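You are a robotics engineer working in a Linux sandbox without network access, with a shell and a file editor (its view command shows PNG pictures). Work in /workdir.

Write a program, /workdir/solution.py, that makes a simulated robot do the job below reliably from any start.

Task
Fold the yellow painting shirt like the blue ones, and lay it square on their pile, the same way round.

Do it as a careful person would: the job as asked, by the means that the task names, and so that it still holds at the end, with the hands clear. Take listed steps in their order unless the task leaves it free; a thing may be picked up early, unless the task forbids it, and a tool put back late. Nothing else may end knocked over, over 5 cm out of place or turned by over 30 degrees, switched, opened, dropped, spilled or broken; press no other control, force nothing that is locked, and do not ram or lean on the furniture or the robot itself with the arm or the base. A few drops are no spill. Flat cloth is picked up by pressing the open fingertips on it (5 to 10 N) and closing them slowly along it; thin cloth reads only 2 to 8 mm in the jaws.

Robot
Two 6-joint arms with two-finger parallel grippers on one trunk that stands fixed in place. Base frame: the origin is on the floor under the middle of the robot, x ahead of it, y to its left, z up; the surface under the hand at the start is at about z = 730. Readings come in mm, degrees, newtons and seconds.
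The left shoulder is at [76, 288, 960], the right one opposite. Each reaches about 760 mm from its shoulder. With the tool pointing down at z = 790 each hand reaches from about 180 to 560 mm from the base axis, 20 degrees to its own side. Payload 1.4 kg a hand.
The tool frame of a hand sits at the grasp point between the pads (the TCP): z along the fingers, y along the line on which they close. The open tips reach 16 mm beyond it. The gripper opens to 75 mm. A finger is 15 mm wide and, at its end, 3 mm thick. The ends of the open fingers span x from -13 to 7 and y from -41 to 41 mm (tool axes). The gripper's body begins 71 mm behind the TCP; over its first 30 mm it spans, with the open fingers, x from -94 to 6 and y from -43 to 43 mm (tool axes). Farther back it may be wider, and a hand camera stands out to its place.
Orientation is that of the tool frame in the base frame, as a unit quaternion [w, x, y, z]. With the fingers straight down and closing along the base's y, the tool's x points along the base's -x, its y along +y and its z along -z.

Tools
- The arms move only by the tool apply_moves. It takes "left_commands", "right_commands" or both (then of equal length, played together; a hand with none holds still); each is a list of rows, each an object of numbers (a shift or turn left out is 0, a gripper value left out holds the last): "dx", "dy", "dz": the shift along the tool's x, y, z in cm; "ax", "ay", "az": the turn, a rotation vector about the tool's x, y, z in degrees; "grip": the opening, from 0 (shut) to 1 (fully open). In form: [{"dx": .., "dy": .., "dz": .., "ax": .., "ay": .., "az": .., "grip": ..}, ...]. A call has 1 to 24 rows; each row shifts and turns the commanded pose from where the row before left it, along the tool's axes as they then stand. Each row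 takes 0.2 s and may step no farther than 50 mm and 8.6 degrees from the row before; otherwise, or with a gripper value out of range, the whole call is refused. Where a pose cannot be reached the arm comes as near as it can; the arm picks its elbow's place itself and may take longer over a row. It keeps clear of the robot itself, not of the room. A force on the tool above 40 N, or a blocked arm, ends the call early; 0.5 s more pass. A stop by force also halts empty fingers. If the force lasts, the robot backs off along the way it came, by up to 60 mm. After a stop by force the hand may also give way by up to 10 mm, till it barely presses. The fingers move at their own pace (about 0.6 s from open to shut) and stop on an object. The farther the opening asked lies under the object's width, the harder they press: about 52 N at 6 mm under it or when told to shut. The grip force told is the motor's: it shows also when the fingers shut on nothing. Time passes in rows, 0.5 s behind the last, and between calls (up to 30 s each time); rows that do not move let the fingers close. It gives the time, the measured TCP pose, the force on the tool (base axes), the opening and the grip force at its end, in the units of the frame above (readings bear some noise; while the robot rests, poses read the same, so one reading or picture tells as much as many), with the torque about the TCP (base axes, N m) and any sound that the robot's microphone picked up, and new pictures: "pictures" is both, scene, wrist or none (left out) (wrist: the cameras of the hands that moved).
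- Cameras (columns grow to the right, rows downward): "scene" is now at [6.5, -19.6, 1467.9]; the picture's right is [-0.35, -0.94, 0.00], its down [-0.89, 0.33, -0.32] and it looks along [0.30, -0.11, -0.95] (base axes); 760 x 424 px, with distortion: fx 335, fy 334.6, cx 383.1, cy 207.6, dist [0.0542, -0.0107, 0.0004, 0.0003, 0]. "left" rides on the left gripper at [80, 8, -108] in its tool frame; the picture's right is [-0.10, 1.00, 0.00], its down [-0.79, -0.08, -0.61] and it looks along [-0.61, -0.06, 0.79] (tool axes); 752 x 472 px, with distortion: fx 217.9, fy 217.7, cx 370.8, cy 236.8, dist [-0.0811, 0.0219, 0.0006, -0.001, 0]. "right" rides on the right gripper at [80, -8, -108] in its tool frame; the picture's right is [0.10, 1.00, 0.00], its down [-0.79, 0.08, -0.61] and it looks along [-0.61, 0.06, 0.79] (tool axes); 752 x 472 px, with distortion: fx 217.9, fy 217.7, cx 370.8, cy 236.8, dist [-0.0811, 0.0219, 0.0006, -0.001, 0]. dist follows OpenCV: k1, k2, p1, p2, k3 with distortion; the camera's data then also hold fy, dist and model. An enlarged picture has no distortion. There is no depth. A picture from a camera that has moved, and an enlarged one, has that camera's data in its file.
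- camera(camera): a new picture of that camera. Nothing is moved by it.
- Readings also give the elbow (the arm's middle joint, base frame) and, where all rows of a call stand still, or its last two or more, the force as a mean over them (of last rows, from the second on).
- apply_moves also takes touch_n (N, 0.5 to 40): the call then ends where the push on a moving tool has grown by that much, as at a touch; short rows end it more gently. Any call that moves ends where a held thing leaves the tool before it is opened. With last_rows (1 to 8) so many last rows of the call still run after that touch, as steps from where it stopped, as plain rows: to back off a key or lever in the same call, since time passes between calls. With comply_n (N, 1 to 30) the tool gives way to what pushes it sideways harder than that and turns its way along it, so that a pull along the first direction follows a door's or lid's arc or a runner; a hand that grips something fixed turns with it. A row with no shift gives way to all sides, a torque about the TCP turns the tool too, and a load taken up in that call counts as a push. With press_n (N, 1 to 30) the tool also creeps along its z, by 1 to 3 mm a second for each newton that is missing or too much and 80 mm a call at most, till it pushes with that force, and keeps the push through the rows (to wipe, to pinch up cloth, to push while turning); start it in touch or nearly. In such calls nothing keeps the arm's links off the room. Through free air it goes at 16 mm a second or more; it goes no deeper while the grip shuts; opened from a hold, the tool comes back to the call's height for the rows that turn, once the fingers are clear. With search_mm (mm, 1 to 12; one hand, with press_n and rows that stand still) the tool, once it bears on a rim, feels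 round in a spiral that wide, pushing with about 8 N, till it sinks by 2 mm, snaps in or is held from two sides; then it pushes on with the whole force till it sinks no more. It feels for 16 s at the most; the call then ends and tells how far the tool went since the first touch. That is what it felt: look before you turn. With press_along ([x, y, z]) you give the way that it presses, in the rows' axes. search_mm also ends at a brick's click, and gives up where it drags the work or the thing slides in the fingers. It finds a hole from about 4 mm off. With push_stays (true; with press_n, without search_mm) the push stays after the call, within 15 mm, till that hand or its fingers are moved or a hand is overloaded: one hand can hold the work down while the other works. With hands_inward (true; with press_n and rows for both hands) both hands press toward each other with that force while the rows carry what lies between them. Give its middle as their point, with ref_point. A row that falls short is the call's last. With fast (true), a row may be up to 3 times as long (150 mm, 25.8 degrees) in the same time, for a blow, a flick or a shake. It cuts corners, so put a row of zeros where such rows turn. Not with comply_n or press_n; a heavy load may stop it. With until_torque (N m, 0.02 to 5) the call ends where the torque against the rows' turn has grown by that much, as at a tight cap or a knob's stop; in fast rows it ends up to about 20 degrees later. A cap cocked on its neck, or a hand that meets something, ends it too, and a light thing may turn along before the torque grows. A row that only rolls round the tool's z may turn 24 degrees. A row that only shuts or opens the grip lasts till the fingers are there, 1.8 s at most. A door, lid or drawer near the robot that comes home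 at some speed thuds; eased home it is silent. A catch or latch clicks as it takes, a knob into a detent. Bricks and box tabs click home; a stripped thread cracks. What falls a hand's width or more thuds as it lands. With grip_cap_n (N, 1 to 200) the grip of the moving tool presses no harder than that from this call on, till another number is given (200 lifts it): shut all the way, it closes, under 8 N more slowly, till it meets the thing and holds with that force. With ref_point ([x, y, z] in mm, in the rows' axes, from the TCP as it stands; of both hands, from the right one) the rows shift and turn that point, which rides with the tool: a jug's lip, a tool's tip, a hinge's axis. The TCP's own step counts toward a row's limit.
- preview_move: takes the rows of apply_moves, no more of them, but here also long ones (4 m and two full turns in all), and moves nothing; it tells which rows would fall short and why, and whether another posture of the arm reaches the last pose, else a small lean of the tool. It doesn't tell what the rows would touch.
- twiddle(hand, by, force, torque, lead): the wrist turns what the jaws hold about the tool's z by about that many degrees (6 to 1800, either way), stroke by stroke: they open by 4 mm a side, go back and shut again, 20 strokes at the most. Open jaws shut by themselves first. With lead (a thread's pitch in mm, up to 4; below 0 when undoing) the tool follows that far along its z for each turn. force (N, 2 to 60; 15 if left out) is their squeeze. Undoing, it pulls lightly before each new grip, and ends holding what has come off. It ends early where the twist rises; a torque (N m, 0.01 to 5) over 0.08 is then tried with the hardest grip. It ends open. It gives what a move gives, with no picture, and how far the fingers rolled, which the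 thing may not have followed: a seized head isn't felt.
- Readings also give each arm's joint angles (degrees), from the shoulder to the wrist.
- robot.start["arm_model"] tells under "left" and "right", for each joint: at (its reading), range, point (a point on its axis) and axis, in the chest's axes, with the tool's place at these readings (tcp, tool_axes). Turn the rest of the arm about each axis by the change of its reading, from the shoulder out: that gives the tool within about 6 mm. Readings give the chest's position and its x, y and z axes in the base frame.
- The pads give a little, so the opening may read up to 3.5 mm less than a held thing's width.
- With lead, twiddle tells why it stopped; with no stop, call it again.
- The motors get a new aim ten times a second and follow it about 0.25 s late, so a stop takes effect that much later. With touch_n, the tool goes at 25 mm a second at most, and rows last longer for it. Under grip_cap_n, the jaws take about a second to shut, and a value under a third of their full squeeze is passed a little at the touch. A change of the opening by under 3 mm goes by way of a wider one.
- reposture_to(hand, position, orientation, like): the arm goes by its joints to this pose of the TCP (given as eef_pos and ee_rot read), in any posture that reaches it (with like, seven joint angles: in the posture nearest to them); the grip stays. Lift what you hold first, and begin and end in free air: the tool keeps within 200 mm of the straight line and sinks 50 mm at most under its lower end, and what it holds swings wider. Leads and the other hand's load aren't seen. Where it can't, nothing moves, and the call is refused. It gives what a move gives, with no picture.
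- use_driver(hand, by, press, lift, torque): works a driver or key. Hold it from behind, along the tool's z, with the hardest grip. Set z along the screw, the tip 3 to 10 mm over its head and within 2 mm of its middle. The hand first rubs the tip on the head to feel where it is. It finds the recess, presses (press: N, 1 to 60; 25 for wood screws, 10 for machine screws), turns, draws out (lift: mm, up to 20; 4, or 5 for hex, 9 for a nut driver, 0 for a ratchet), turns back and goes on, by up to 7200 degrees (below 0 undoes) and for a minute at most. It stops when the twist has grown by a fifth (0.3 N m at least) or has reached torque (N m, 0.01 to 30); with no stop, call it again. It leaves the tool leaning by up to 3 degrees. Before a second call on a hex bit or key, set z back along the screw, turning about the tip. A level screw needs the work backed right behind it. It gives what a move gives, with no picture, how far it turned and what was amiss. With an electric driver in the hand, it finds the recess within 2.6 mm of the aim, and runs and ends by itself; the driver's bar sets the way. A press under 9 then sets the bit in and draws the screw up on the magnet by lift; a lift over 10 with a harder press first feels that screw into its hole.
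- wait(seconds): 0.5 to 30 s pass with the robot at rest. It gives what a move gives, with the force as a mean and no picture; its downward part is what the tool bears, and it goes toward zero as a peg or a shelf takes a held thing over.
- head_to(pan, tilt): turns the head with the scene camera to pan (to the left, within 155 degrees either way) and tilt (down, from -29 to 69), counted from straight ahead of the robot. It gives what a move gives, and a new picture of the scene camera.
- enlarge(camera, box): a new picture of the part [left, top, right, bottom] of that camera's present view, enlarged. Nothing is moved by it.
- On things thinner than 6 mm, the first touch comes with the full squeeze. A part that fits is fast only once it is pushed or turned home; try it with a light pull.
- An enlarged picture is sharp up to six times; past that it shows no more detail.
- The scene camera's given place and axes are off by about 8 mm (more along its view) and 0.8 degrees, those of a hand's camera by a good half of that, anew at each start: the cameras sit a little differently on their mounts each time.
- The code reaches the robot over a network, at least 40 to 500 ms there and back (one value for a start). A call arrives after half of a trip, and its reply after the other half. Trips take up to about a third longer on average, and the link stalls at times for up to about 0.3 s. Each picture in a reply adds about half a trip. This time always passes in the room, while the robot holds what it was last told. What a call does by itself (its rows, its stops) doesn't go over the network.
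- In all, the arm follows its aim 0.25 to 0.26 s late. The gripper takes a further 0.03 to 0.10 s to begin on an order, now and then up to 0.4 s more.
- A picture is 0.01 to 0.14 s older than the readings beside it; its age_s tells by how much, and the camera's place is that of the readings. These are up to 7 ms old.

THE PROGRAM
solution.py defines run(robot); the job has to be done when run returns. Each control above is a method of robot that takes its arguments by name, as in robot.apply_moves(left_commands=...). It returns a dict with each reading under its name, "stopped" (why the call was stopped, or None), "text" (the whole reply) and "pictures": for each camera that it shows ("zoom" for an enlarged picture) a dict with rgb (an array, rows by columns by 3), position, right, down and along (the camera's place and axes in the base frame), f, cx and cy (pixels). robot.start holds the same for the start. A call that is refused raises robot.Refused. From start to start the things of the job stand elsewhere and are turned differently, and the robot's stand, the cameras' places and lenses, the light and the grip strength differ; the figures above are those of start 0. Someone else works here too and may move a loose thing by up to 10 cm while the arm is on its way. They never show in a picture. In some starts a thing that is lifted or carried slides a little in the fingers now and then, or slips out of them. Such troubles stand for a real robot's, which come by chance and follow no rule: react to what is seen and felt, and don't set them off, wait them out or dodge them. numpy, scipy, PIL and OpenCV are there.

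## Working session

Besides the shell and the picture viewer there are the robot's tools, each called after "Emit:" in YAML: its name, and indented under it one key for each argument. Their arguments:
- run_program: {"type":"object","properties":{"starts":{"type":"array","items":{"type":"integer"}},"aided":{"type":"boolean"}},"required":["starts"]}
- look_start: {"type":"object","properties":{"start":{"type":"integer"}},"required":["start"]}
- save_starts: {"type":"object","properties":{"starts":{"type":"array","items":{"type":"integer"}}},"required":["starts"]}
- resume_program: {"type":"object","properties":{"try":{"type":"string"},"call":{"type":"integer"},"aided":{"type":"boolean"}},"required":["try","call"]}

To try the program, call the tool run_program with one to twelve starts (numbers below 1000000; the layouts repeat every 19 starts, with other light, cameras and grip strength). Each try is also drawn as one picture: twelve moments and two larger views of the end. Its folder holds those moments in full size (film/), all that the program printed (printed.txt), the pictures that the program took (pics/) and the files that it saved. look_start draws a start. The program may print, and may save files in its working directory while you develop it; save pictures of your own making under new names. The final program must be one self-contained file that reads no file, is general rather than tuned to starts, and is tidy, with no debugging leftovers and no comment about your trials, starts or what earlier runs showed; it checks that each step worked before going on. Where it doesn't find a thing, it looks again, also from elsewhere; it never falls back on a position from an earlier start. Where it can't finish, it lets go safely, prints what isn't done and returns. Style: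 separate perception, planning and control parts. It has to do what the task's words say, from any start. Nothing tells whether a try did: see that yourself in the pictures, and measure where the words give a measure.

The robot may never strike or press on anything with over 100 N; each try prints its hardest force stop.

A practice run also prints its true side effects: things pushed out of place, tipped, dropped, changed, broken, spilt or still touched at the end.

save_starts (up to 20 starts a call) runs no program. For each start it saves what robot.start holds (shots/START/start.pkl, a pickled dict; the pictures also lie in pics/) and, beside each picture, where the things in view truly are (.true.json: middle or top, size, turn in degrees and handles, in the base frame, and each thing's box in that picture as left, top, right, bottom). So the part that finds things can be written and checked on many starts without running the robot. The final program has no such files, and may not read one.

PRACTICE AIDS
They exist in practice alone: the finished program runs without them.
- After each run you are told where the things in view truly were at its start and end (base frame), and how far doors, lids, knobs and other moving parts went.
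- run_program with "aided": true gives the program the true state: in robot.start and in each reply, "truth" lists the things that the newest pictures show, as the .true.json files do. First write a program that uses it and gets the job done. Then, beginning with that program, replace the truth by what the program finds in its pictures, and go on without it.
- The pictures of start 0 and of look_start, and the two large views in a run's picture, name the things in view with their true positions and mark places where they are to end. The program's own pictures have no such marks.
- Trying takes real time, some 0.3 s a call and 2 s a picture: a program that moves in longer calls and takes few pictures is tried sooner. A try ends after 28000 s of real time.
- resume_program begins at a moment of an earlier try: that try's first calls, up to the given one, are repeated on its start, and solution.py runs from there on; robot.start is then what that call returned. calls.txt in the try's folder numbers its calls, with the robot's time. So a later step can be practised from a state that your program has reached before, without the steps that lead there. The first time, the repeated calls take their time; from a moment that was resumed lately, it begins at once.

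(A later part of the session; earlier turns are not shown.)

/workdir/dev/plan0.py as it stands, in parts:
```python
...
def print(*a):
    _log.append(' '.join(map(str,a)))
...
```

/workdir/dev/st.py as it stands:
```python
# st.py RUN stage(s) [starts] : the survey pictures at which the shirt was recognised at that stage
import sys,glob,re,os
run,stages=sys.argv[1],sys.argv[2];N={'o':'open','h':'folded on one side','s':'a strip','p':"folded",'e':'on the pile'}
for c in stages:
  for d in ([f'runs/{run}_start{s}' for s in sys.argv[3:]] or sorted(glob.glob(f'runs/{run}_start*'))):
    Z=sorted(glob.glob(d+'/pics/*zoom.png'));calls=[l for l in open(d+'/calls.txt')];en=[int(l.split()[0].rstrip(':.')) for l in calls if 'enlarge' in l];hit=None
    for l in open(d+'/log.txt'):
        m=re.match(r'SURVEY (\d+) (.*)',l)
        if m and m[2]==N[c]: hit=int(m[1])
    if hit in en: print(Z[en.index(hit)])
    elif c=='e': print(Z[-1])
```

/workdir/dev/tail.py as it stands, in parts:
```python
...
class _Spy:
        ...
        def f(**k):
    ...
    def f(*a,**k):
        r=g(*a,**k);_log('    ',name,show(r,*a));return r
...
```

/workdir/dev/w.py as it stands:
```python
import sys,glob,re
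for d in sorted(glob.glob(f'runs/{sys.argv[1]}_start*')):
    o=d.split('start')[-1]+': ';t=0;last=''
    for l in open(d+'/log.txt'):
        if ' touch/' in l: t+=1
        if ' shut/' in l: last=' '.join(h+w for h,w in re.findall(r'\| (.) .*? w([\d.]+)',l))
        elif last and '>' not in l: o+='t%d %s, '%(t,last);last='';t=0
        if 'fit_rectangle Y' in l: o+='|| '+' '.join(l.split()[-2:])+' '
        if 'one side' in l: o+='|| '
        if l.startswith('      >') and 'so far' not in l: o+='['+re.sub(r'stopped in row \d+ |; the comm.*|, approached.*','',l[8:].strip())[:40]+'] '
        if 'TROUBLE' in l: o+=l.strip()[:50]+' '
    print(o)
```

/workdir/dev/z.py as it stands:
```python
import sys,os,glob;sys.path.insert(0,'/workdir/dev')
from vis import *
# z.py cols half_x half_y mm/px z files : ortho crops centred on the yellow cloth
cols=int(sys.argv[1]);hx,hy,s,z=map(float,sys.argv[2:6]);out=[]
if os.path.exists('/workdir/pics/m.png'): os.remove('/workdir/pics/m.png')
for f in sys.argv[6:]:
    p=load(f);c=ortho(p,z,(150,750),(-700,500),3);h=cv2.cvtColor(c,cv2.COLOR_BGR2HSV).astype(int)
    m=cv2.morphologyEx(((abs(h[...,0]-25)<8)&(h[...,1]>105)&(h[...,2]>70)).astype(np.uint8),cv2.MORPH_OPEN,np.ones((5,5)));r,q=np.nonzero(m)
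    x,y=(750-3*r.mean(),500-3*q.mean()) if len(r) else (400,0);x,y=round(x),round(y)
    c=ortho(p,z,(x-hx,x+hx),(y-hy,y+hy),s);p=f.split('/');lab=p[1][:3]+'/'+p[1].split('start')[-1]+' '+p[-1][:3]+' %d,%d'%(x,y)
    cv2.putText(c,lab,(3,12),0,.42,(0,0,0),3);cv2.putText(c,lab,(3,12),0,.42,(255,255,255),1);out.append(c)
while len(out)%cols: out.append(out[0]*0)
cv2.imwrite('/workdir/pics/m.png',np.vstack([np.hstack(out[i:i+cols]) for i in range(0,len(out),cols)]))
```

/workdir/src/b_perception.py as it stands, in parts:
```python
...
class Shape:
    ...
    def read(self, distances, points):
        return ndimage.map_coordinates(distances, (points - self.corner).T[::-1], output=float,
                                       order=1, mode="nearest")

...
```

Emit:
run_program:
  starts: [76,77,78,79,83,84,86,87,88,89,91,92]
  aided: true

```text
start 76: the program ran to its end; ended at 174 s after 96 calls; force stops 0; side effects: none; picture: runs/023_start76/film.png
truly, at the start (base frame, mm): yellow painting shirt middle [406.0, -83.0, 732.0], its own corners (two of the hem, then the upper outer ends) [[167.0, 73.0, 732.0], [182.0, -260.0, 732.0], [532.0, -330.0, 733.0], [509.0, 174.0, 733.0]], the middle of its top edge [609.0, -74.0, 732.0], 100% lying open; folded painting shirt middle [308.0, -483.0, 761.0], turned -89.0 degrees; folded painting shirt middle [306.0, -480.0, 740.0], turned -91.0 degrees
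truly, at the end (base frame, mm): yellow painting shirt middle [286.0, -472.0, 785.0], its own corners (two of the hem, then the upper outer ends) [[373.0, -384.0, 773.0], [392.0, -512.0, 776.0], [329.0, -444.0, 781.0], [238.0, -434.0, 786.0]], the middle of its top edge [401.0, -482.0, 777.0], 29% lying open; folded painting shirt middle [308.0, -483.0, 761.0], turned -89.0 degrees; folded painting shirt middle [306.0, -480.0, 740.0], turned -91.0 degrees; door lever middle [-11.0, 501.0, 1021.0], turned to -0.0 degrees (shut 0.0, open 40.0)
truly, parts that move: door lever turns from 0 (shut) to 40 (open) degrees: -0 at the start, -0 to -0 on the way, -0 at the end
Done: the shirt lies folded on the pile.

start 77: the program ran to its end; ended at 413 s after 256 calls; force stops 0; side effects: none; picture: runs/023_start77/film.png
truly, at the start (base frame, mm): yellow painting shirt middle [416.0, 81.0, 732.0], its own corners (two of the hem, then the upper outer ends) [[196.0, 262.0, 732.0], [174.0, -70.0, 732.0], [514.0, -179.0, 733.0], [547.0, 325.0, 733.0]], the middle of its top edge [619.0, 67.0, 732.0], 100% lying open; folded painting shirt middle [308.0, -383.0, 761.0], turned -89.0 degrees; folded painting shirt middle [306.0, -380.0, 740.0], turned -91.0 degrees
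truly, at the end (base frame, mm): yellow painting shirt middle [526.0, 52.0, 743.0], its own corners (two of the hem, then the upper outer ends) [[476.0, 126.0, 742.0], [541.0, 130.0, 735.0], [463.0, 95.0, 751.0], [562.0, 78.0, 739.0]], the middle of its top edge [479.0, 161.0, 731.0], 27% lying open
truly, parts that move: door lever turns from 0 (shut) to 40 (open) degrees: -0 at the start, -0 to -0 on the way, -0 at the end
Looking again: the cloth could not be pinched up
Looking again: the cloth could not be pinched up
Looking again: the cloth could not be pinched up
Looking again: the cloth could not be pinched up
Looking again: the cloth could not be pinched up
Looking again: the cloth could not be pinched up
Not done: the shirt is a strip, and not on the pile

start 78: the program ran to its end; ended at 161 s after 83 calls; force stops 0; side effects: none; picture: runs/023_start78/film.png
truly, at the start (base frame, mm): yellow painting shirt middle [470.0, -23.0, 732.0], its own corners (two of the hem, then the upper outer ends) [[263.0, 173.0, 732.0], [218.0, -156.0, 732.0], [549.0, -289.0, 733.0], [618.0, 211.0, 733.0]], the middle of its top edge [671.0, -51.0, 732.0], 100% lying open; folded painting shirt middle [358.0, -483.0, 761.0], turned -89.0 degrees; folded painting shirt middle [356.0, -480.0, 740.0], turned -91.0 degrees
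truly, at the end (base frame, mm): yellow painting shirt middle [345.0, -473.0, 784.0], its own corners (two of the hem, then the upper outer ends) [[436.0, -427.0, 788.0], [445.0, -486.0, 786.0], [388.0, -452.0, 782.0], [349.0, -509.0, 781.0]], the middle of its top edge [448.0, -468.0, 781.0], 27% lying open; folded painting shirt middle [358.0, -483.0, 761.0], turned -89.0 degrees; folded painting shirt middle [356.0, -480.0, 740.0], turned -91.0 degrees
truly, parts that move: door lever turns from 0 (shut) to 40 (open) degrees: -0 at the start, -0 to -0 on the way, -0 at the end
Done: the shirt lies folded on the pile.

start 79: the program ran to its end; ended at 153 s after 83 calls; force stops 0; side effects: none; picture: runs/023_start79/film.png
truly, at the start (base frame, mm): yellow painting shirt middle [490.0, 10.0, 732.0], its own corners (two of the hem, then the upper outer ends) [[261.0, 180.0, 732.0], [256.0, -153.0, 732.0], [601.0, -244.0, 733.0], [608.0, 260.0, 733.0]], the middle of its top edge [693.0, 7.0, 732.0], 100% lying open; folded painting shirt middle [358.0, -483.0, 761.0], turned -89.0 degrees; folded painting shirt middle [356.0, -480.0, 740.0], turned -91.0 degrees
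truly, at the end (base frame, mm): yellow painting shirt middle [344.0, -484.0, 784.0], its own corners (two of the hem, then the upper outer ends) [[433.0, -422.0, 781.0], [443.0, -466.0, 780.0], [376.0, -435.0, 794.0], [307.0, -429.0, 789.0]], the middle of its top edge [445.0, -462.0, 783.0], 26% lying open; folded painting shirt middle [358.0, -483.0, 761.0], turned -89.0 degrees; folded painting shirt middle [356.0, -480.0, 740.0], turned -91.0 degrees
truly, parts that move: door lever turns from 0 (shut) to 40 (open) degrees: -0 at the start, -0 to -0 on the way, -0 at the end
Done: the shirt lies folded on the pile.

start 83: the program ran to its end; ended at 152 s after 84 calls; force stops 0; side effects: none; picture: runs/023_start83/film.png
truly, at the start (base frame, mm): yellow painting shirt middle [420.0, 84.0, 732.0], its own corners (two of the hem, then the upper outer ends) [[179.0, 237.0, 732.0], [199.0, -96.0, 732.0], [549.0, -161.0, 733.0], [520.0, 343.0, 733.0]], the middle of its top edge [623.0, 96.0, 732.0], 100% lying open; folded painting shirt middle [358.0, -383.0, 761.0], turned -89.0 degrees; folded painting shirt middle [356.0, -380.0, 740.0], turned -91.0 degrees
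truly, at the end (base frame, mm): yellow painting shirt middle [353.0, -390.0, 783.0], its own corners (two of the hem, then the upper outer ends) [[458.0, -355.0, 788.0], [447.0, -401.0, 778.0], [389.0, -433.0, 781.0], [336.0, -368.0, 776.0]], the middle of its top edge [453.0, -373.0, 784.0], 28% lying open; folded painting shirt middle [358.0, -383.0, 761.0], turned -89.0 degrees; folded painting shirt middle [356.0, -380.0, 740.0], turned -91.0 degrees
truly, parts that move: door lever turns from 0 (shut) to 40 (open) degrees: -0 at the start, -0 to -0 on the way, -0 at the end
Done: the shirt lies folded on the pile.

start 84: the program ran to its end; ended at 164 s after 83 calls; force stops 0; side effects: none; picture: runs/023_start84/film.png
truly, at the start (base frame, mm): yellow painting shirt middle [461.0, 57.0, 732.0], its own corners (two of the hem, then the upper outer ends) [[225.0, 217.0, 732.0], [235.0, -116.0, 732.0], [583.0, -192.0, 733.0], [568.0, 312.0, 733.0]], the middle of its top edge [664.0, 63.0, 732.0], 100% lying open; folded painting shirt middle [358.0, -383.0, 761.0], turned -89.0 degrees; folded painting shirt middle [356.0, -380.0, 740.0], turned -91.0 degrees
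truly, at the end (base frame, mm): yellow painting shirt middle [343.0, -374.0, 784.0], its own corners (two of the hem, then the upper outer ends) [[437.0, -323.0, 788.0], [437.0, -386.0, 780.0], [393.0, -348.0, 794.0], [329.0, -320.0, 781.0]], the middle of its top edge [453.0, -380.0, 777.0], 28% lying open; folded painting shirt middle [358.0, -383.0, 761.0], turned -89.0 degrees; folded painting shirt middle [356.0, -380.0, 740.0], turned -91.0 degrees
truly, parts that move: door lever turns from 0 (shut) to 40 (open) degrees: -0 at the start, -0 to -0 on the way, -0 at the end
Done: the shirt lies folded on the pile.

start 86: the program ran to its end; ended at 155 s after 82 calls; force stops 0; side effects: none; picture: runs/023_start86/film.png
truly, at the start (base frame, mm): yellow painting shirt middle [447.0, 97.0, 732.0], its own corners (two of the hem, then the upper outer ends) [[247.0, 300.0, 732.0], [191.0, -29.0, 732.0], [518.0, -171.0, 733.0], [602.0, 326.0, 733.0]], the middle of its top edge [647.0, 63.0, 732.0], 100% lying open; folded painting shirt middle [358.0, -333.0, 761.0], turned -89.0 degrees; folded painting shirt middle [356.0, -330.0, 740.0], turned -91.0 degrees
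truly, at the end (base frame, mm): yellow painting shirt middle [340.0, -326.0, 784.0], its own corners (two of the hem, then the upper outer ends) [[445.0, -282.0, 780.0], [438.0, -345.0, 781.0], [375.0, -318.0, 780.0], [336.0, -287.0, 778.0]], the middle of its top edge [445.0, -324.0, 779.0], 28% lying open; folded painting shirt middle [358.0, -333.0, 761.0], turned -89.0 degrees; folded painting shirt middle [356.0, -330.0, 740.0], turned -91.0 degrees
truly, parts that move: door lever turns from 0 (shut) to 40 (open) degrees: -0 at the start, -0 to -0 on the way, -0 at the end
Done: the shirt lies folded on the pile.

start 87: the program ran to its end; ended at 151 s after 83 calls; force stops 0; side effects: none; picture: runs/023_start87/film.png
truly, at the start (base frame, mm): yellow painting shirt middle [443.0, 35.0, 732.0], its own corners (two of the hem, then the upper outer ends) [[226.0, 220.0, 732.0], [199.0, -112.0, 732.0], [537.0, -225.0, 733.0], [578.0, 278.0, 733.0]], the middle of its top edge [645.0, 19.0, 732.0], 100% lying open; folded painting shirt middle [358.0, -383.0, 761.0], turned -89.0 degrees; folded painting shirt middle [356.0, -380.0, 740.0], turned -91.0 degrees
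truly, at the end (base frame, mm): yellow painting shirt middle [343.0, -383.0, 784.0], its own corners (two of the hem, then the upper outer ends) [[445.0, -346.0, 781.0], [447.0, -397.0, 787.0], [385.0, -339.0, 795.0], [320.0, -349.0, 780.0]], the middle of its top edge [444.0, -384.0, 782.0], 26% lying open; folded painting shirt middle [358.0, -383.0, 761.0], turned -89.0 degrees; folded painting shirt middle [356.0, -380.0, 740.0], turned -91.0 degrees
truly, parts that move: door lever turns from 0 (shut) to 40 (open) degrees: -0 at the start, -0 to -0 on the way, -0 at the end
Done: the shirt lies folded on the pile.

start 88: the program ran to its end; ended at 171 s after 82 calls; force stops 0; side effects: none; picture: runs/023_start88/film.png
truly, at the start (base frame, mm): yellow painting shirt middle [443.0, -54.0, 732.0], its own corners (two of the hem, then the upper outer ends) [[187.0, 71.0, 732.0], [243.0, -257.0, 732.0], [599.0, -283.0, 733.0], [513.0, 214.0, 733.0]], the middle of its top edge [643.0, -20.0, 732.0], 100% lying open; folded painting shirt middle [358.0, -483.0, 761.0], turned -89.0 degrees; folded painting shirt middle [356.0, -480.0, 740.0], turned -91.0 degrees
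truly, at the end (base frame, mm): yellow painting shirt middle [343.0, -472.0, 784.0], its own corners (two of the hem, then the upper outer ends) [[450.0, -430.0, 782.0], [440.0, -493.0, 782.0], [356.0, -492.0, 778.0], [315.0, -445.0, 776.0]], the middle of its top edge [452.0, -487.0, 783.0], 28% lying open; door lever middle [39.0, 501.0, 1021.0], turned to -0.0 degrees (shut 0.0, open 40.0); folded painting shirt middle [358.0, -483.0, 761.0], turned -89.0 degrees; folded painting shirt middle [356.0, -480.0, 740.0], turned -91.0 degrees
truly, parts that move: door lever turns from 0 (shut) to 40 (open) degrees: -0 at the start, -0 to -0 on the way, -0 at the end
Done: the shirt lies folded on the pile.

start 89: the program ran to its end; ended at 168 s after 83 calls; force stops 0; side effects: none; picture: runs/023_start89/film.png
truly, at the start (base frame, mm): yellow painting shirt middle [414.0, 172.0, 732.0], its own corners (two of the hem, then the upper outer ends) [[190.0, 347.0, 732.0], [176.0, 15.0, 732.0], [519.0, -85.0, 733.0], [539.0, 419.0, 733.0]], the middle of its top edge [617.0, 163.0, 732.0], 100% lying open; folded painting shirt middle [308.0, -333.0, 761.0], turned -89.0 degrees; folded painting shirt middle [306.0, -330.0, 740.0], turned -91.0 degrees
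truly, at the end (base frame, mm): yellow painting shirt middle [280.0, -330.0, 784.0], its own corners (two of the hem, then the upper outer ends) [[367.0, -273.0, 782.0], [370.0, -319.0, 780.0], [331.0, -291.0, 793.0], [269.0, -297.0, 780.0]], the middle of its top edge [391.0, -313.0, 774.0], 27% lying open; folded painting shirt middle [308.0, -333.0, 761.0], turned -89.0 degrees; folded painting shirt middle [306.0, -330.0, 740.0], turned -91.0 degrees
truly, parts that move: door lever turns from 0 (shut) to 40 (open) degrees: -0 at the start, -0 to -0 on the way, -0 at the end
Done: the shirt lies folded on the pile.

start 91: the program ran to its end; ended at 161 s after 82 calls; force stops 0; side effects: none; picture: runs/023_start91/film.png
truly, at the start (base frame, mm): yellow painting shirt middle [409.0, 33.0, 732.0], its own corners (two of the hem, then the upper outer ends) [[184.0, 208.0, 732.0], [171.0, -125.0, 732.0], [514.0, -224.0, 733.0], [533.0, 280.0, 733.0]], the middle of its top edge [612.0, 25.0, 732.0], 100% lying open; folded painting shirt middle [358.0, -433.0, 761.0], turned -89.0 degrees
truly, at the end (base frame, mm): yellow painting shirt middle [347.0, -427.0, 784.0], its own corners (two of the hem, then the upper outer ends) [[455.0, -386.0, 781.0], [446.0, -446.0, 783.0], [395.0, -395.0, 791.0], [339.0, -408.0, 776.0]], the middle of its top edge [450.0, -425.0, 784.0], 28% lying open; folded painting shirt middle [358.0, -433.0, 761.0], turned -89.0 degrees; folded painting shirt middle [356.0, -430.0, 740.0], turned -91.0 degrees
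truly, parts that move: door lever turns from 0 (shut) to 40 (open) degrees: -0 at the start, -0 to -0 on the way, -0 at the end
Done: the shirt lies folded on the pile.

start 92: the program ran to its end; ended at 153 s after 84 calls; force stops 0; side effects: none; picture: runs/023_start92/film.png
truly, at the start (base frame, mm): yellow painting shirt middle [502.0, 52.0, 732.0], its own corners (two of the hem, then the upper outer ends) [[302.0, 255.0, 732.0], [246.0, -73.0, 732.0], [572.0, -216.0, 732.0], [658.0, 281.0, 733.0]], the middle of its top edge [702.0, 17.0, 732.0], 100% lying open; folded painting shirt middle [408.0, -383.0, 761.0], turned -89.0 degrees; folded painting shirt middle [406.0, -380.0, 740.0], turned -91.0 degrees
truly, at the end (base frame, mm): yellow painting shirt middle [395.0, -380.0, 784.0], its own corners (two of the hem, then the upper outer ends) [[500.0, -343.0, 781.0], [491.0, -412.0, 781.0], [438.0, -337.0, 783.0], [359.0, -339.0, 781.0]], the middle of its top edge [500.0, -369.0, 784.0], 27% lying open; folded painting shirt middle [408.0, -383.0, 761.0], turned -89.0 degrees; folded painting shirt middle [406.0, -380.0, 740.0], turned -91.0 degrees
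truly, parts that move: door lever turns from 0 (shut) to 40 (open) degrees: -0 at the start, -0 to -0 on the way, -0 at the end
Done: the shirt lies folded on the pile.
```

```bash
cd /workdir; python3 dev/w.py 023 | cut -c1-200; python3 dev/z.py 4 125 250 1.1 735 $(python3 dev/st.py 023 s); cp pics/m.png pics/m2.png; python3 dev/z.py 6 140 150 0.95 750 $(python3 dev/st.py 023 p); cp pics/m.png pics/m1.png;  python3 dev/z.py 6 150 135 0.85 780 $(python3 dev/st.py 023 e)
```

```text
76: t2 l2.2 r2.7, || || t2 l2.2 r1.9, || h-90.0 406x194 t2 l3.4 r4.0, || h87.8 204x219 t2 l2.4 r2.6, t2 l2.2, t2 l2.9, || h-1.1 200x227 
77: t2 l3.4 r3.0, || || t2 l2.4 r2.2, || h-95.3 423x170 t2 l0.0 r2.0, t2 l0.0 r4.1, t2 l0.0, t2 l0.0, TROUBLE the cloth could not be pinched up || h-92.3 422x169 t2 l0.0 r4.6, t2 l0.0, t2 l0.0, t2 l0.
78: t2 l2.8 r3.4, || || t2 l2.4 r2.0, || h-99.2 429x176 t2 l2.8 r2.4, || h78.7 199x193 t2 l6.8 r5.0, || h-0.6 198x197 
79: t2 l2.4 r2.7, || || t2 l3.2 r1.9, || h-96.2 428x173 t2 l2.4 r3.0, || h89.0 206x186 t2 l7.0 r6.5, [left hand out of reach] [left hand out of reach] || h14.2 201x193 
83: t2 l2.8 r2.5, || || t2 l3.5 r1.8, || h-95.9 424x180 t2 l2.5 r2.3, || h80.1 206x198 t2 l4.6 r6.9, || h-0.8 200x201 
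84: t2 l3.2 r2.9, || || t2 l2.5 r1.5, || h-95.8 426x173 t2 l2.1 r3.2, || h86.0 213x189 t2 l7.6 r5.3, || h-1.5 205x198 
86: t2 l3.2 r3.4, || || t2 l1.6 r3.5, || h-96.0 426x180 t2 l2.1 r3.2, || h85.7 205x192 t2 l7.4 r5.9, || h-2.0 200x199 
87: t2 l3.1 r3.1, || || t2 l2.5 r2.2, || h-96.0 424x171 t2 l4.0 r2.5, || h86.4 206x184 t2 l7.8 r7.4, || h1.4 198x190 
88: t2 l2.9 r2.9, || || t2 l1.4 r2.0, || h-96.6 424x184 t2 l2.9 r2.9, || h85.2 194x201 t2 l6.1 r5.2, || h-3.5 201x207 
89: t2 l3.1 r2.9, || || t2 l2.4 r1.7, || h-96.3 424x174 t2 l3.4 r2.9, || h86.4 212x190 t2 l7.4 r4.8, || h9.0 202x192 
91: t2 l3.7 r3.1, || || t2 l1.9 r2.2, || h-95.1 425x178 t2 l2.5 r3.4, || h88.4 202x192 t2 l5.9 r6.8, || h-2.3 200x202 
92: t2 l2.9 r2.6, || || t2 l2.9 r2.2, || h-96.3 423x175 t2 l2.9 r3.6, || h89.0 206x185 t2 l6.5 r7.0, || h1.5 199x186 
```

View /workdir/pics/m2.png

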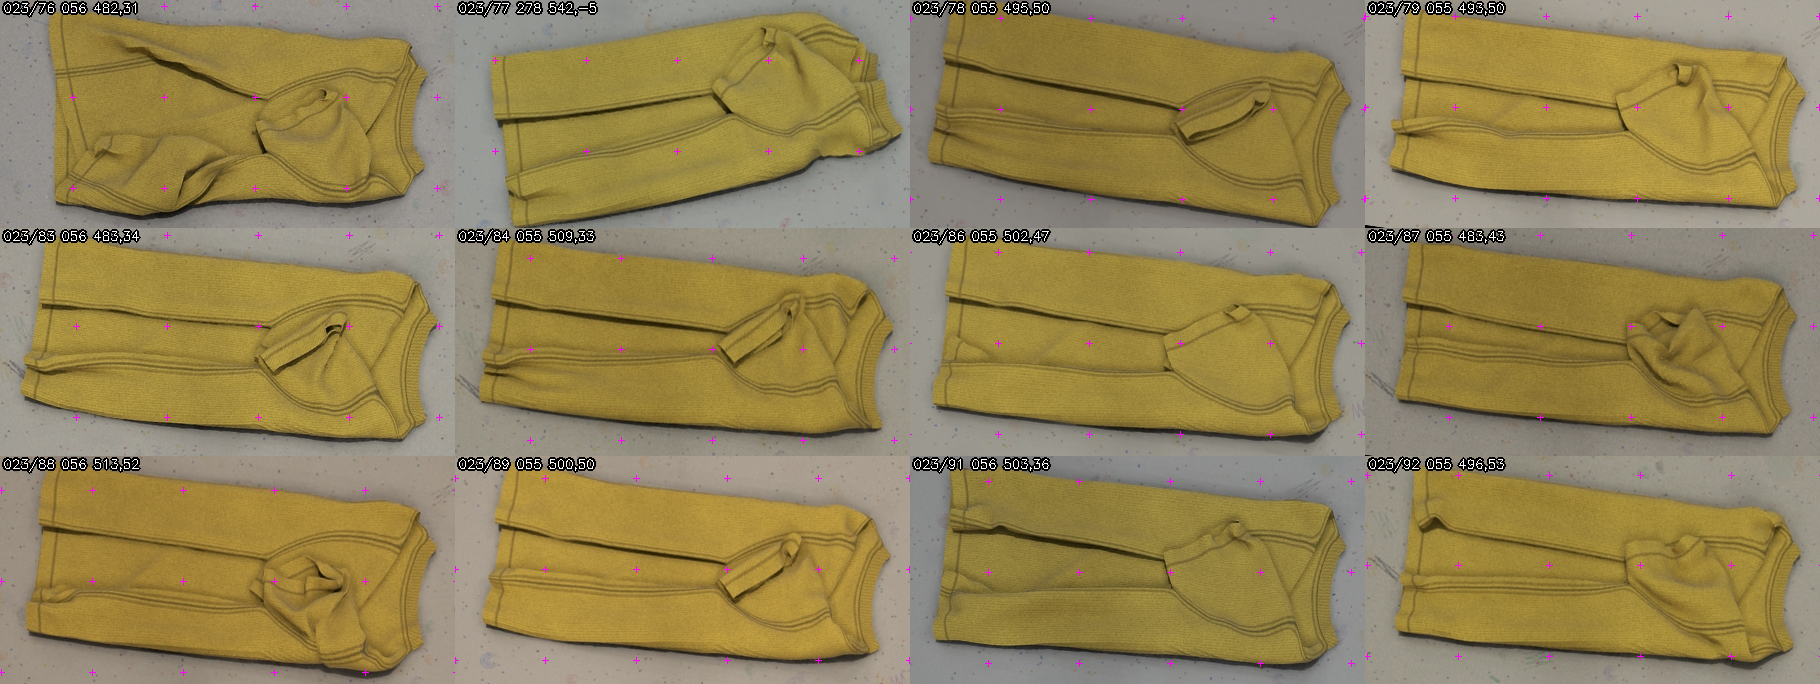

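View /workdir/pics/m1.png

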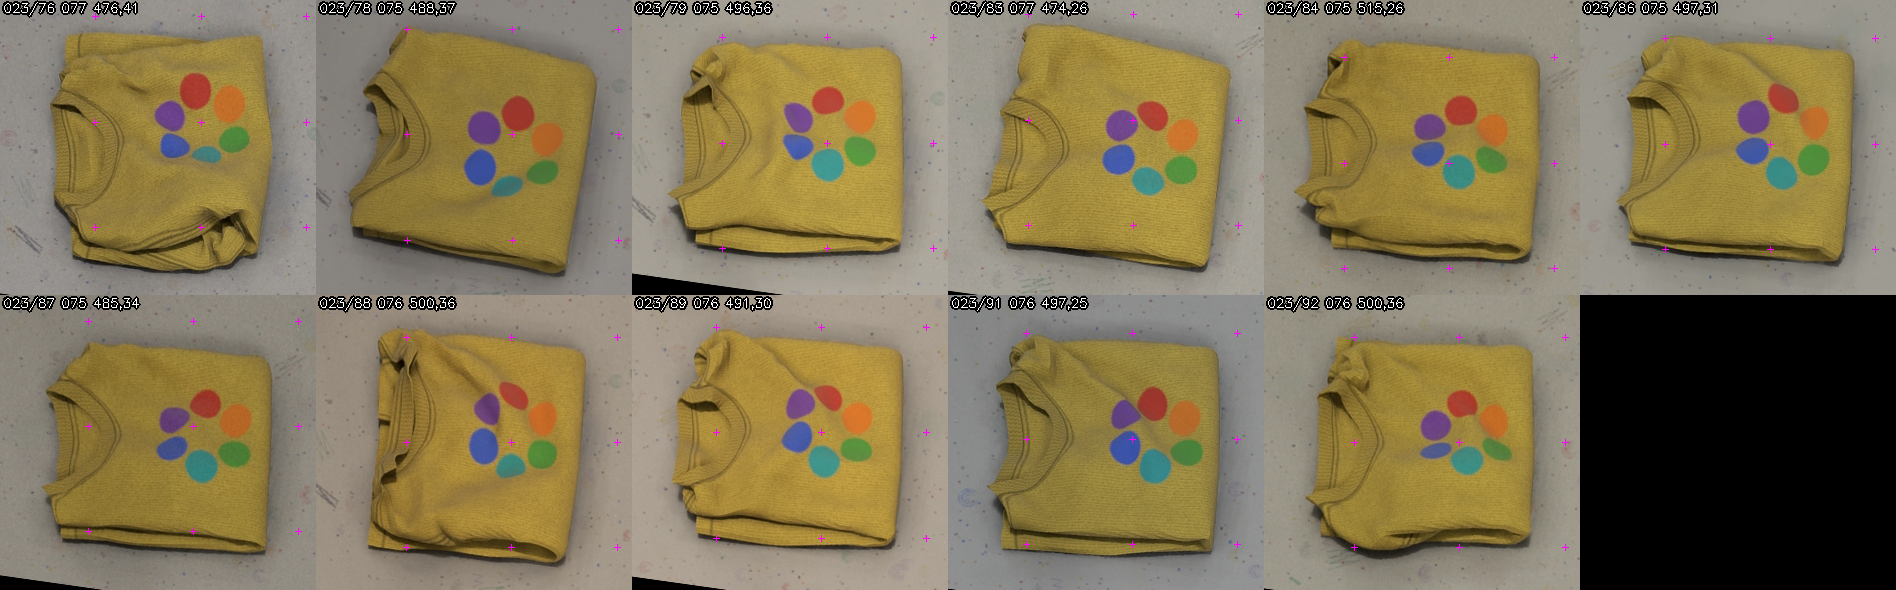

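View /workdir/pics/m.png

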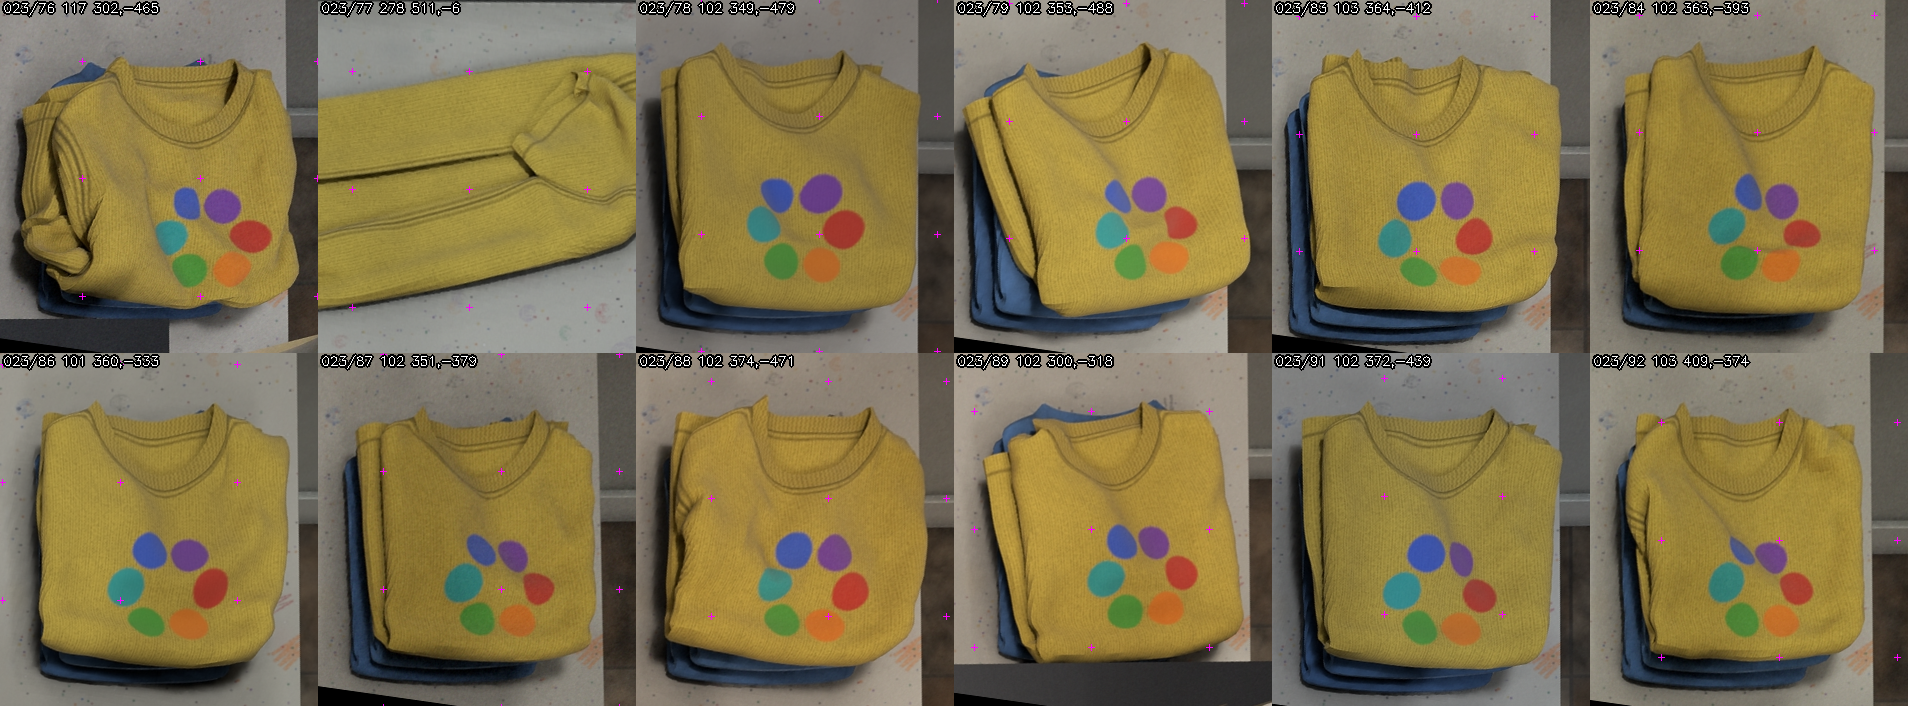

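```bash
cd /workdir; grep -A22 -m1 "SURVEY.*strip" runs/023_start77/log.txt | cut -c1-150; grep -m3 _STATE runs/023_start77/log.txt | tail -1; for s in 79 89; do echo; grep -A40 "SURVEY.*folded$" runs/023_start$s/log.txt | grep -v -E "locate|touch|shut|STATE|HELD"| cut -c1-190; done; grep refit runs/023*/log.txt
```

```text
SURVEY 44 a strip
45 94s travel/take | l [ 385. -146.  820.] F[-3.  7.  2.] w37.8 | r [ 528. -143.  825.] F[-8. -4. -0.] w38.2
     locate_hand [-18.6   5.3  -1.4] [ 0.3  0.3 -1.6] q0.99
     locate_hand [-1.1  2.   0.9] [ 0.2  0.1 -0.3] q0.91
48 96s touch/pinch | l [ 387. -147.  774.] F[-5. 10.  2.] w37.8 | r [ 530. -142.  781.] F[-5. -2.  3.] w38.2
49 97s touch/pinch | l [ 390. -146.  759.] F[-4.  7.  8.] w37.6 | r [ 525. -143.  753.] F[2. 0. 6.] w38.2
     miss [0.7 0.6 9.5] [-2.5 -1.6 -2.4] elbow 72.8 83.9
50 98s shut/pinch | l [ 388. -147.  759.] F[-5. 10.  9.] w37.7 | r [ 525. -144.  752.] F[-1. -1.  7.] w38.2
51 100s shut/pinch | l [ 388. -151.  759.] F[-1. -0.  8.] w0.0 | r [ 526. -143.  752.] F[-7. -3.  7.] w2.2
52 101s shut/pinch | l [ 390. -150.  761.] F[-2.  3. -1.] w0.0 | r [ 524. -144.  760.] F[-0. -1. -4.] w2.0
53 102s pinch/take | l [ 392. -142.  762.] F[-0. -2.  1.] w37.9 | r [ 524. -145.  760.] F[ 1.  0. -2.] w38.0
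54 103s touch/pinch | l [ 392. -145.  774.] F[ 1. -2.  1.] w43.0 | r [ 530. -142.  781.] F[-1. -2.  1.] w43.0
55 105s touch/pinch | l [ 389. -147.  760.] F[-3.  4.  8.] w42.7 | r [ 526. -142.  754.] F[-4. -1.  4.] w43.0
     miss [ 0.2 -0.7 10. ] [-2.2 -0.7 -1.5] elbow 73.3 83.9
56 106s shut/pinch | l [ 388. -148.  759.] F[ 0. -1.  7.] w42.8 | r [ 525. -142.  752.] F[-1. -1.  8.] w43.0
57 107s shut/pinch | l [ 388. -153.  759.] F[ 1. -5.  6.] w0.0 | r [ 523. -139.  752.] F[ 0. -0.  8.] w4.2
58 108s shut/pinch | l [ 388. -151.  762.] F[ 3. -6. -2.] w0.0 | r [ 523. -140.  760.] F[ 0. -0. -2.] w4.1
59 109s pinch/take | l [ 388. -141.  762.] F[-2.  4.  0.] w43.0
60 110s touch/pinch | l [ 389. -147.  776.] F[0. 0. 1.] w48.0
61 112s touch/pinch | l [ 388. -146.  760.] F[-0. -1. 10.] w47.8
     miss [ 0.3 -0.  10.6] elbow 78.4
62 113s shut/pinch | l [ 387. -146.  759.] F[-1.  1. 10.] w47.8
63 114s shut/pinch | l [ 386. -152.  759.] F[-1.  3.  9.] w0.0
_STATE= [[-15.4, 2.9, -12.6], [[[0.27, -0.0, 0.14, 3.03, 0.06, -3.18, 7.47, 3.1, 0.74], [-4.4, -1.6, -0.1]], [[-0.7, 0.3, 0.27, 2.83, 0.99, -0.7, 4.56, -2.38, -1.12], [-2.9, 4.0, 1.6]]]]

SURVEY 60 folded
     fit_rectangle B [ 350.  -483.9] h0.5 212x176
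63 122s travel/take | l [418. -53. 817.] F[-5.  5.  1.] w46.4 | r [568. -59. 822.] F[-14.  -6.  -0.] w45.9
     miss [ 4.9 -2.2  8.1] [0.3 0.4 3.2] elbow 95.4 61.7
71 137s carry/stack | l [ 331. -378.  834.] F[-3.  9.  2.] w6.2 | r [ 396. -506.  843.] F[ 2.  1. -1.] w6.2
72 139s carry/stack | l [ 286. -397.  817.] F[-4. 13.  3.] w6.2 | r [ 284. -540.  823.] F[ 4. -4. -3.] w6.2
73 140s settle/stack | l [ 284. -397.  812.] F[-1.  6.  2.] w6.2 | r [ 280. -542.  821.] F[-2.  4. -1.] w6.2
     refit_rectangle [23.9 33.9] h-42.3 n131
75 142s carry/square_up | l [ 260. -426.  811.] F[1. 0. 1.] w5.9 | r [ 272. -571.  814.] F[ 0.  5. -2.] w6.2
      > left hand out of reach, approached as far as the arm can: row 6 (row 6: the arm is stretched; short by 9.0 mm and 3.0 degrees)
76 143s settle/square_up | l [ 257. -429.  810.] F[ 2. -5. -2.] w6.2 | r [ 269. -574.  812.] F[ 1.  4. -1.] w6.5
      > left hand out of reach, approached as far as the arm can: row 1 (row 1: the arm is stretched; short by 6.0 mm and 0.0 degrees)
79 144s let_go/stack | l [ 248. -428.  808.] F[ 2. -6.  0.] w28.1 | r [ 261. -584.  814.] F[ 3. -3. -1.] w28.4
80 146s let_go/stack | l [ 240. -386.  867.] F[ 1. -6. -4.] w28.1 | r [ 231. -576.  906.] F[ 1.  1. -2.] w28.4
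81 153s travel/park | l [263. 352. 996.] F[-3. -1. -3.] w28.1 | r [ 162. -517.  985.] F[ 3. -4.  2.] w28.4
     fit_rectangle Y [ 351.1 -491.7] h14.2 201x193
     recognise_shirt ('on the pile', 37786)
SURVEY 83 on the pile

SURVEY 61 folded
     fit_rectangle B [ 299.8 -325.6] h1.0 212x176
64 137s travel/take | l [402. -61. 820.] F[-1.  2.  2.] w46.3 | r [550. -72. 822.] F[ 4.  0. -0.] w45.8
     miss [ 3.2 -2.8  6.8] [1.7 0.5 1.3] elbow 100.0 61.5
72 153s carry/stack | l [ 231. -258.  831.] F[-6. 14. -0.] w7.2 | r [ 232. -397.  827.] F[-3.  4.  0.] w4.8
73 154s settle/stack | l [ 231. -258.  823.] F[ 3. -8.  1.] w7.2 | r [ 232. -399.  828.] F[-0.  2. -1.] w4.8
     refit_rectangle [0.3 8. ] h-3.8 n7
75 156s carry/square_up | l [ 209. -270.  820.] F[-2.  4.  0.] w7.2 | r [ 220. -412.  817.] F[-4.  4.  0.] w4.8
76 157s settle/square_up | l [ 210. -271.  816.] F[ 2. -7. -0.] w7.2 | r [ 219. -413.  818.] F[ 0.  3. -1.] w4.8
79 159s let_go/stack | l [ 202. -266.  816.] F[-6. 13.  1.] w28.1 | r [ 209. -417.  819.] F[ 1. -2. -0.] w27.6
80 161s let_go/stack | l [ 203. -260.  910.] F[  6. -10.   0.] w28.1 | r [ 210. -426.  921.] F[ 3. -1. -1.] w27.6
81 167s travel/park | l [271. 350. 981.] F[-4. -3. -3.] w28.1 | r [ 153. -537.  981.] F[ 1. -0.  1.] w27.6
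     fit_rectangle Y [ 287.1 -325.2] h9.0 202x192
     recognise_shirt ('on the pile', 38467)
SURVEY 83 on the pile
runs/023_start76/log.txt:     refit_rectangle [-13.1  -0. ] h13.5 n91
runs/023_start78/log.txt:     refit_rectangle [-12.5   3.2] h2.5 n104
runs/023_start79/log.txt:     refit_rectangle [23.9 33.9] h-42.3 n131
runs/023_start83/log.txt:     refit_rectangle [-12.3  -4.6] h-6.5 n85
runs/023_start84/log.txt:     refit_rectangle [-20.3   2.7] h2.8 n72
runs/023_start86/log.txt:     refit_rectangle [-13.3  -1.8] h4.6 n41
runs/023_start87/log.txt:     refit_rectangle [-19.2   5.8] h0.5 n73
runs/023_start88/log.txt:     refit_rectangle [ 0.7 -2.1] h7.8 n113
runs/023_start89/log.txt:     refit_rectangle [0.3 8. ] h-3.8 n7
runs/023_start91/log.txt:     refit_rectangle [-7.7  0.5] h3.1 n118
runs/023_start92/log.txt:     refit_rectangle [-11.3   9.6] h-1.8 n86
```

```bash
cd /workdir; python3 - <<'E'
import glob,re
for d in sorted(glob.glob('runs/023_start*')):
    L=open(d+'/log.txt').read().split('\n');o=d[-2:]
    for i,l in enumerate(L):
        if 'miss' in l and len(o)<230:
            m=re.findall(r'\[(.*?)\]',l);F=re.findall(r'F\[(.*?)\]',L[i+1]);z0=re.findall(r'\| . \[(.*?)\]',L[i-1]);z1=re.findall(r'\| . \[(.*?)\]',L[i+1])
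            o+=' |'+' '.join('(%3.0f %3.0f %3.0f d%2.0f F%2.0f)'%(*map(float,a.split()),float(b.split()[2])-float(c.split()[2]),float(f.split()[2])) for a,b,c,f in zip(m,z0,z1,F))
    print(o)
E
```

```text
76 |( -1   1   4 d 0 F 7) ( -2   2   3 d 1 F 7) |( -2   0  -3 d 0 F 5) ( -0  -1  -1 d 0 F 7) |(  1  -1   3 d 2 F 7) ( -0  -1   3 d 0 F 5) |( -2   1  -1 d 2 F 8) (  1   1   5 d 0 F 6) |( -3   2  -1 d 1 F 9) |(  2  -1   1 d 2 F 9)
77 |( -1   0   5 d 0 F 2) ( -1   0   3 d 0 F 6) |(  2  -1   2 d 0 F 6) (  0  -2  -1 d 0 F 7) |(  1   1  10 d 0 F 9) ( -2  -2  -2 d 1 F 7) |(  0  -1  10 d 1 F 7) ( -2  -1  -2 d 2 F 8) |(  0  -0  11 d 1 F10) |(  0   0  11 d 1 F12) |( -1  -0  11 d 0 F 7) (  0  -1  -0 d 1 F 6)
78 |( -1  -1   5 d 1 F 6) (  2   1   2 d 0 F 8) |( -1   0  -2 d 0 F 6) ( -0   1   1 d-1 F 7) |(  4  -4   8 d 0 F 6) ( -2  -0  -2 d 1 F 7) |(  3  -0   6 d 0 F 5) ( -0   1   2 d 2 F 9)
79 |( -0   0   5 d 0 F 6) (  4   2   7 d 1 F 7) |( -2   1  -1 d 0 F 5) ( -1  -1  -0 d 0 F 5) |(  4  -3  10 d-1 F 6) ( -2   0   1 d 1 F 7) |(  5  -2   8 d 1 F 6) (  0   0   3 d 1 F 4)
83 |( -0  -1   4 d 0 F 4) (  0  -2   6 d 0 F 4) |( -1   1  -1 d 1 F 5) ( -0  -0  -2 d 1 F 5) |(  2  -1   7 d 0 F 6) ( -2  -1   0 d 0 F 9) |(  2  -2   6 d 0 F 5) ( -1   1   4 d 1 F 7)
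84 |(  0  -1   3 d 1 F 6) (  3  -0   6 d 2 F 6) |( -2   1  -1 d 0 F 6) ( -1  -1  -0 d 0 F 5) |(  3  -3   7 d 0 F 4) ( -2   0  -3 d 1 F 6) |(  4  -1   7 d 0 F 6) ( -0   3   1 d 2 F 6)
86 |(  1  -0   4 d 0 F 4) (  3   2   5 d 1 F 6) |( -3   1  -3 d 1 F 6) ( -1  -3  -0 d 0 F 8) |(  5  -3   9 d 0 F 6) ( -0   0   2 d 1 F 7) |(  3  -1   7 d 0 F 6) (  0  -0   3 d 1 F 6)
87 |( -1  -1   6 d 0 F 5) (  0   2   3 d 0 F 7) |( -3  -0  -2 d 1 F 6) ( -1  -1  -0 d 0 F 5) |(  4  -4   9 d 1 F 5) ( -2   0   0 d 1 F 6) |(  3  -3   8 d 0 F 4) (  2  -0   2 d 1 F 6)
88 |( -1   1   2 d 1 F 6) (  1   2   2 d 1 F 7) |( -5  -0  -4 d 0 F 6) ( -1  -0  -0 d 0 F 6) |(  0  -1   3 d 0 F 8) ( -1   0  -0 d 1 F 6) |(  1   0   4 d 0 F 7) (  0   0   3 d 1 F 4)
89 |(  0  -0   4 d 0 F 5) (  4   2   6 d 1 F 4) |( -2  -0  -2 d 1 F 5) ( -3  -1  -2 d 1 F 6) |(  3  -4   8 d 0 F 5) ( -0   0  -1 d 0 F 6) |(  3  -3   7 d 0 F 6) (  2   0   1 d 2 F 5)
91 |( -0   1   6 d 0 F 5) (  0  -0   5 d 1 F 8) |( -0  -0  -0 d 0 F 5) ( -1   0   0 d 1 F 6) |(  4  -3   9 d 0 F 5) ( -1  -0   1 d 1 F 6) |(  4  -3   8 d 0 F 7) ( -0   1   4 d 0 F 5)
92 |(  1  -2   4 d 0 F 5) (  2   0   5 d 1 F 7) |( -3  -1  -1 d 0 F 6) ( -1  -0  -2 d 0 F 6) |(  4  -4  12 d 0 F 4) ( -1  -0  -1 d 1 F 7) |(  2  -2   8 d 0 F 5) (  2  -2   2 d 1 F 7)
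```

```bash
cd /workdir; cat dev/m.py; cat > dev/pc.py <<'E'
# pc.py RUN/start:call ... : picture file of that call
import sys,glob
for a in sys.argv[1:]:
    r,c=a.split(':');d='runs/%s_start%s'%tuple(r.split('/'));P=sorted(f for f in glob.glob(d+'/pics/*.png') if '/000_' not in f)
    C=[int(l.split()[0]) for l in open(d+'/calls.txt') if any(k in l for k in('enlarge','camera','head_to'))]
    for k in c.split(','): print(P[C.index(int(k))])
E
python3 dev/pc.py 023/77:44,46 023/79:74 023/89:74; grep -n "SURVEY.*strip" runs/023_start91/log.txt
```

```text
import sys,cv2,numpy as np,glob
# montage: m.py cols scale files...
import os
if os.path.exists("/workdir/pics/m.png"): os.remove("/workdir/pics/m.png")
cols=int(sys.argv[1]);sc=float(sys.argv[2]);fs=[f for f in sys.argv[3:] if os.path.exists(f)]
ims=[cv2.imread(f) for f in fs];W=max(i.shape[1] for i in ims);Hh=max(i.shape[0] for i in ims)
out=[]
for f,i in zip(fs,ims):
    c=np.zeros((Hh,W,3),np.uint8);c[:i.shape[0],:i.shape[1]]=i;c=cv2.resize(c,None,fx=sc,fy=sc,interpolation=cv2.INTER_AREA)
    p=f.split('/');lab=(p[1][:3]+'/'+p[1].split('start')[-1]+' ' if p[0]=='runs' else '')+p[-1][:-4]
    cv2.putText(c,lab,(3,12),0,.42,(0,0,0),3);cv2.putText(c,lab,(3,12),0,.42,(255,255,255),1);out.append(c)
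while len(out)%cols: out.append(out[0]*0)
cv2.imwrite('/workdir/pics/m.png',np.vstack([np.hstack(out[i:i+cols]) for i in range(0,len(out),cols)]))
runs/023_start77/pics/055_zoom.png
runs/023_start77/pics/058_left.png
runs/023_start79/pics/092_zoom.png
runs/023_start89/pics/092_zoom.png
57:SURVEY 44 a strip
```

```bash
cd /workdir; python3 dev/m.py 3 0.8 $(python3 dev/pc.py 023/77:44,46 023/91:46 023/79:74 023/89:74 023/78:74)
```

```text
(no output)
```

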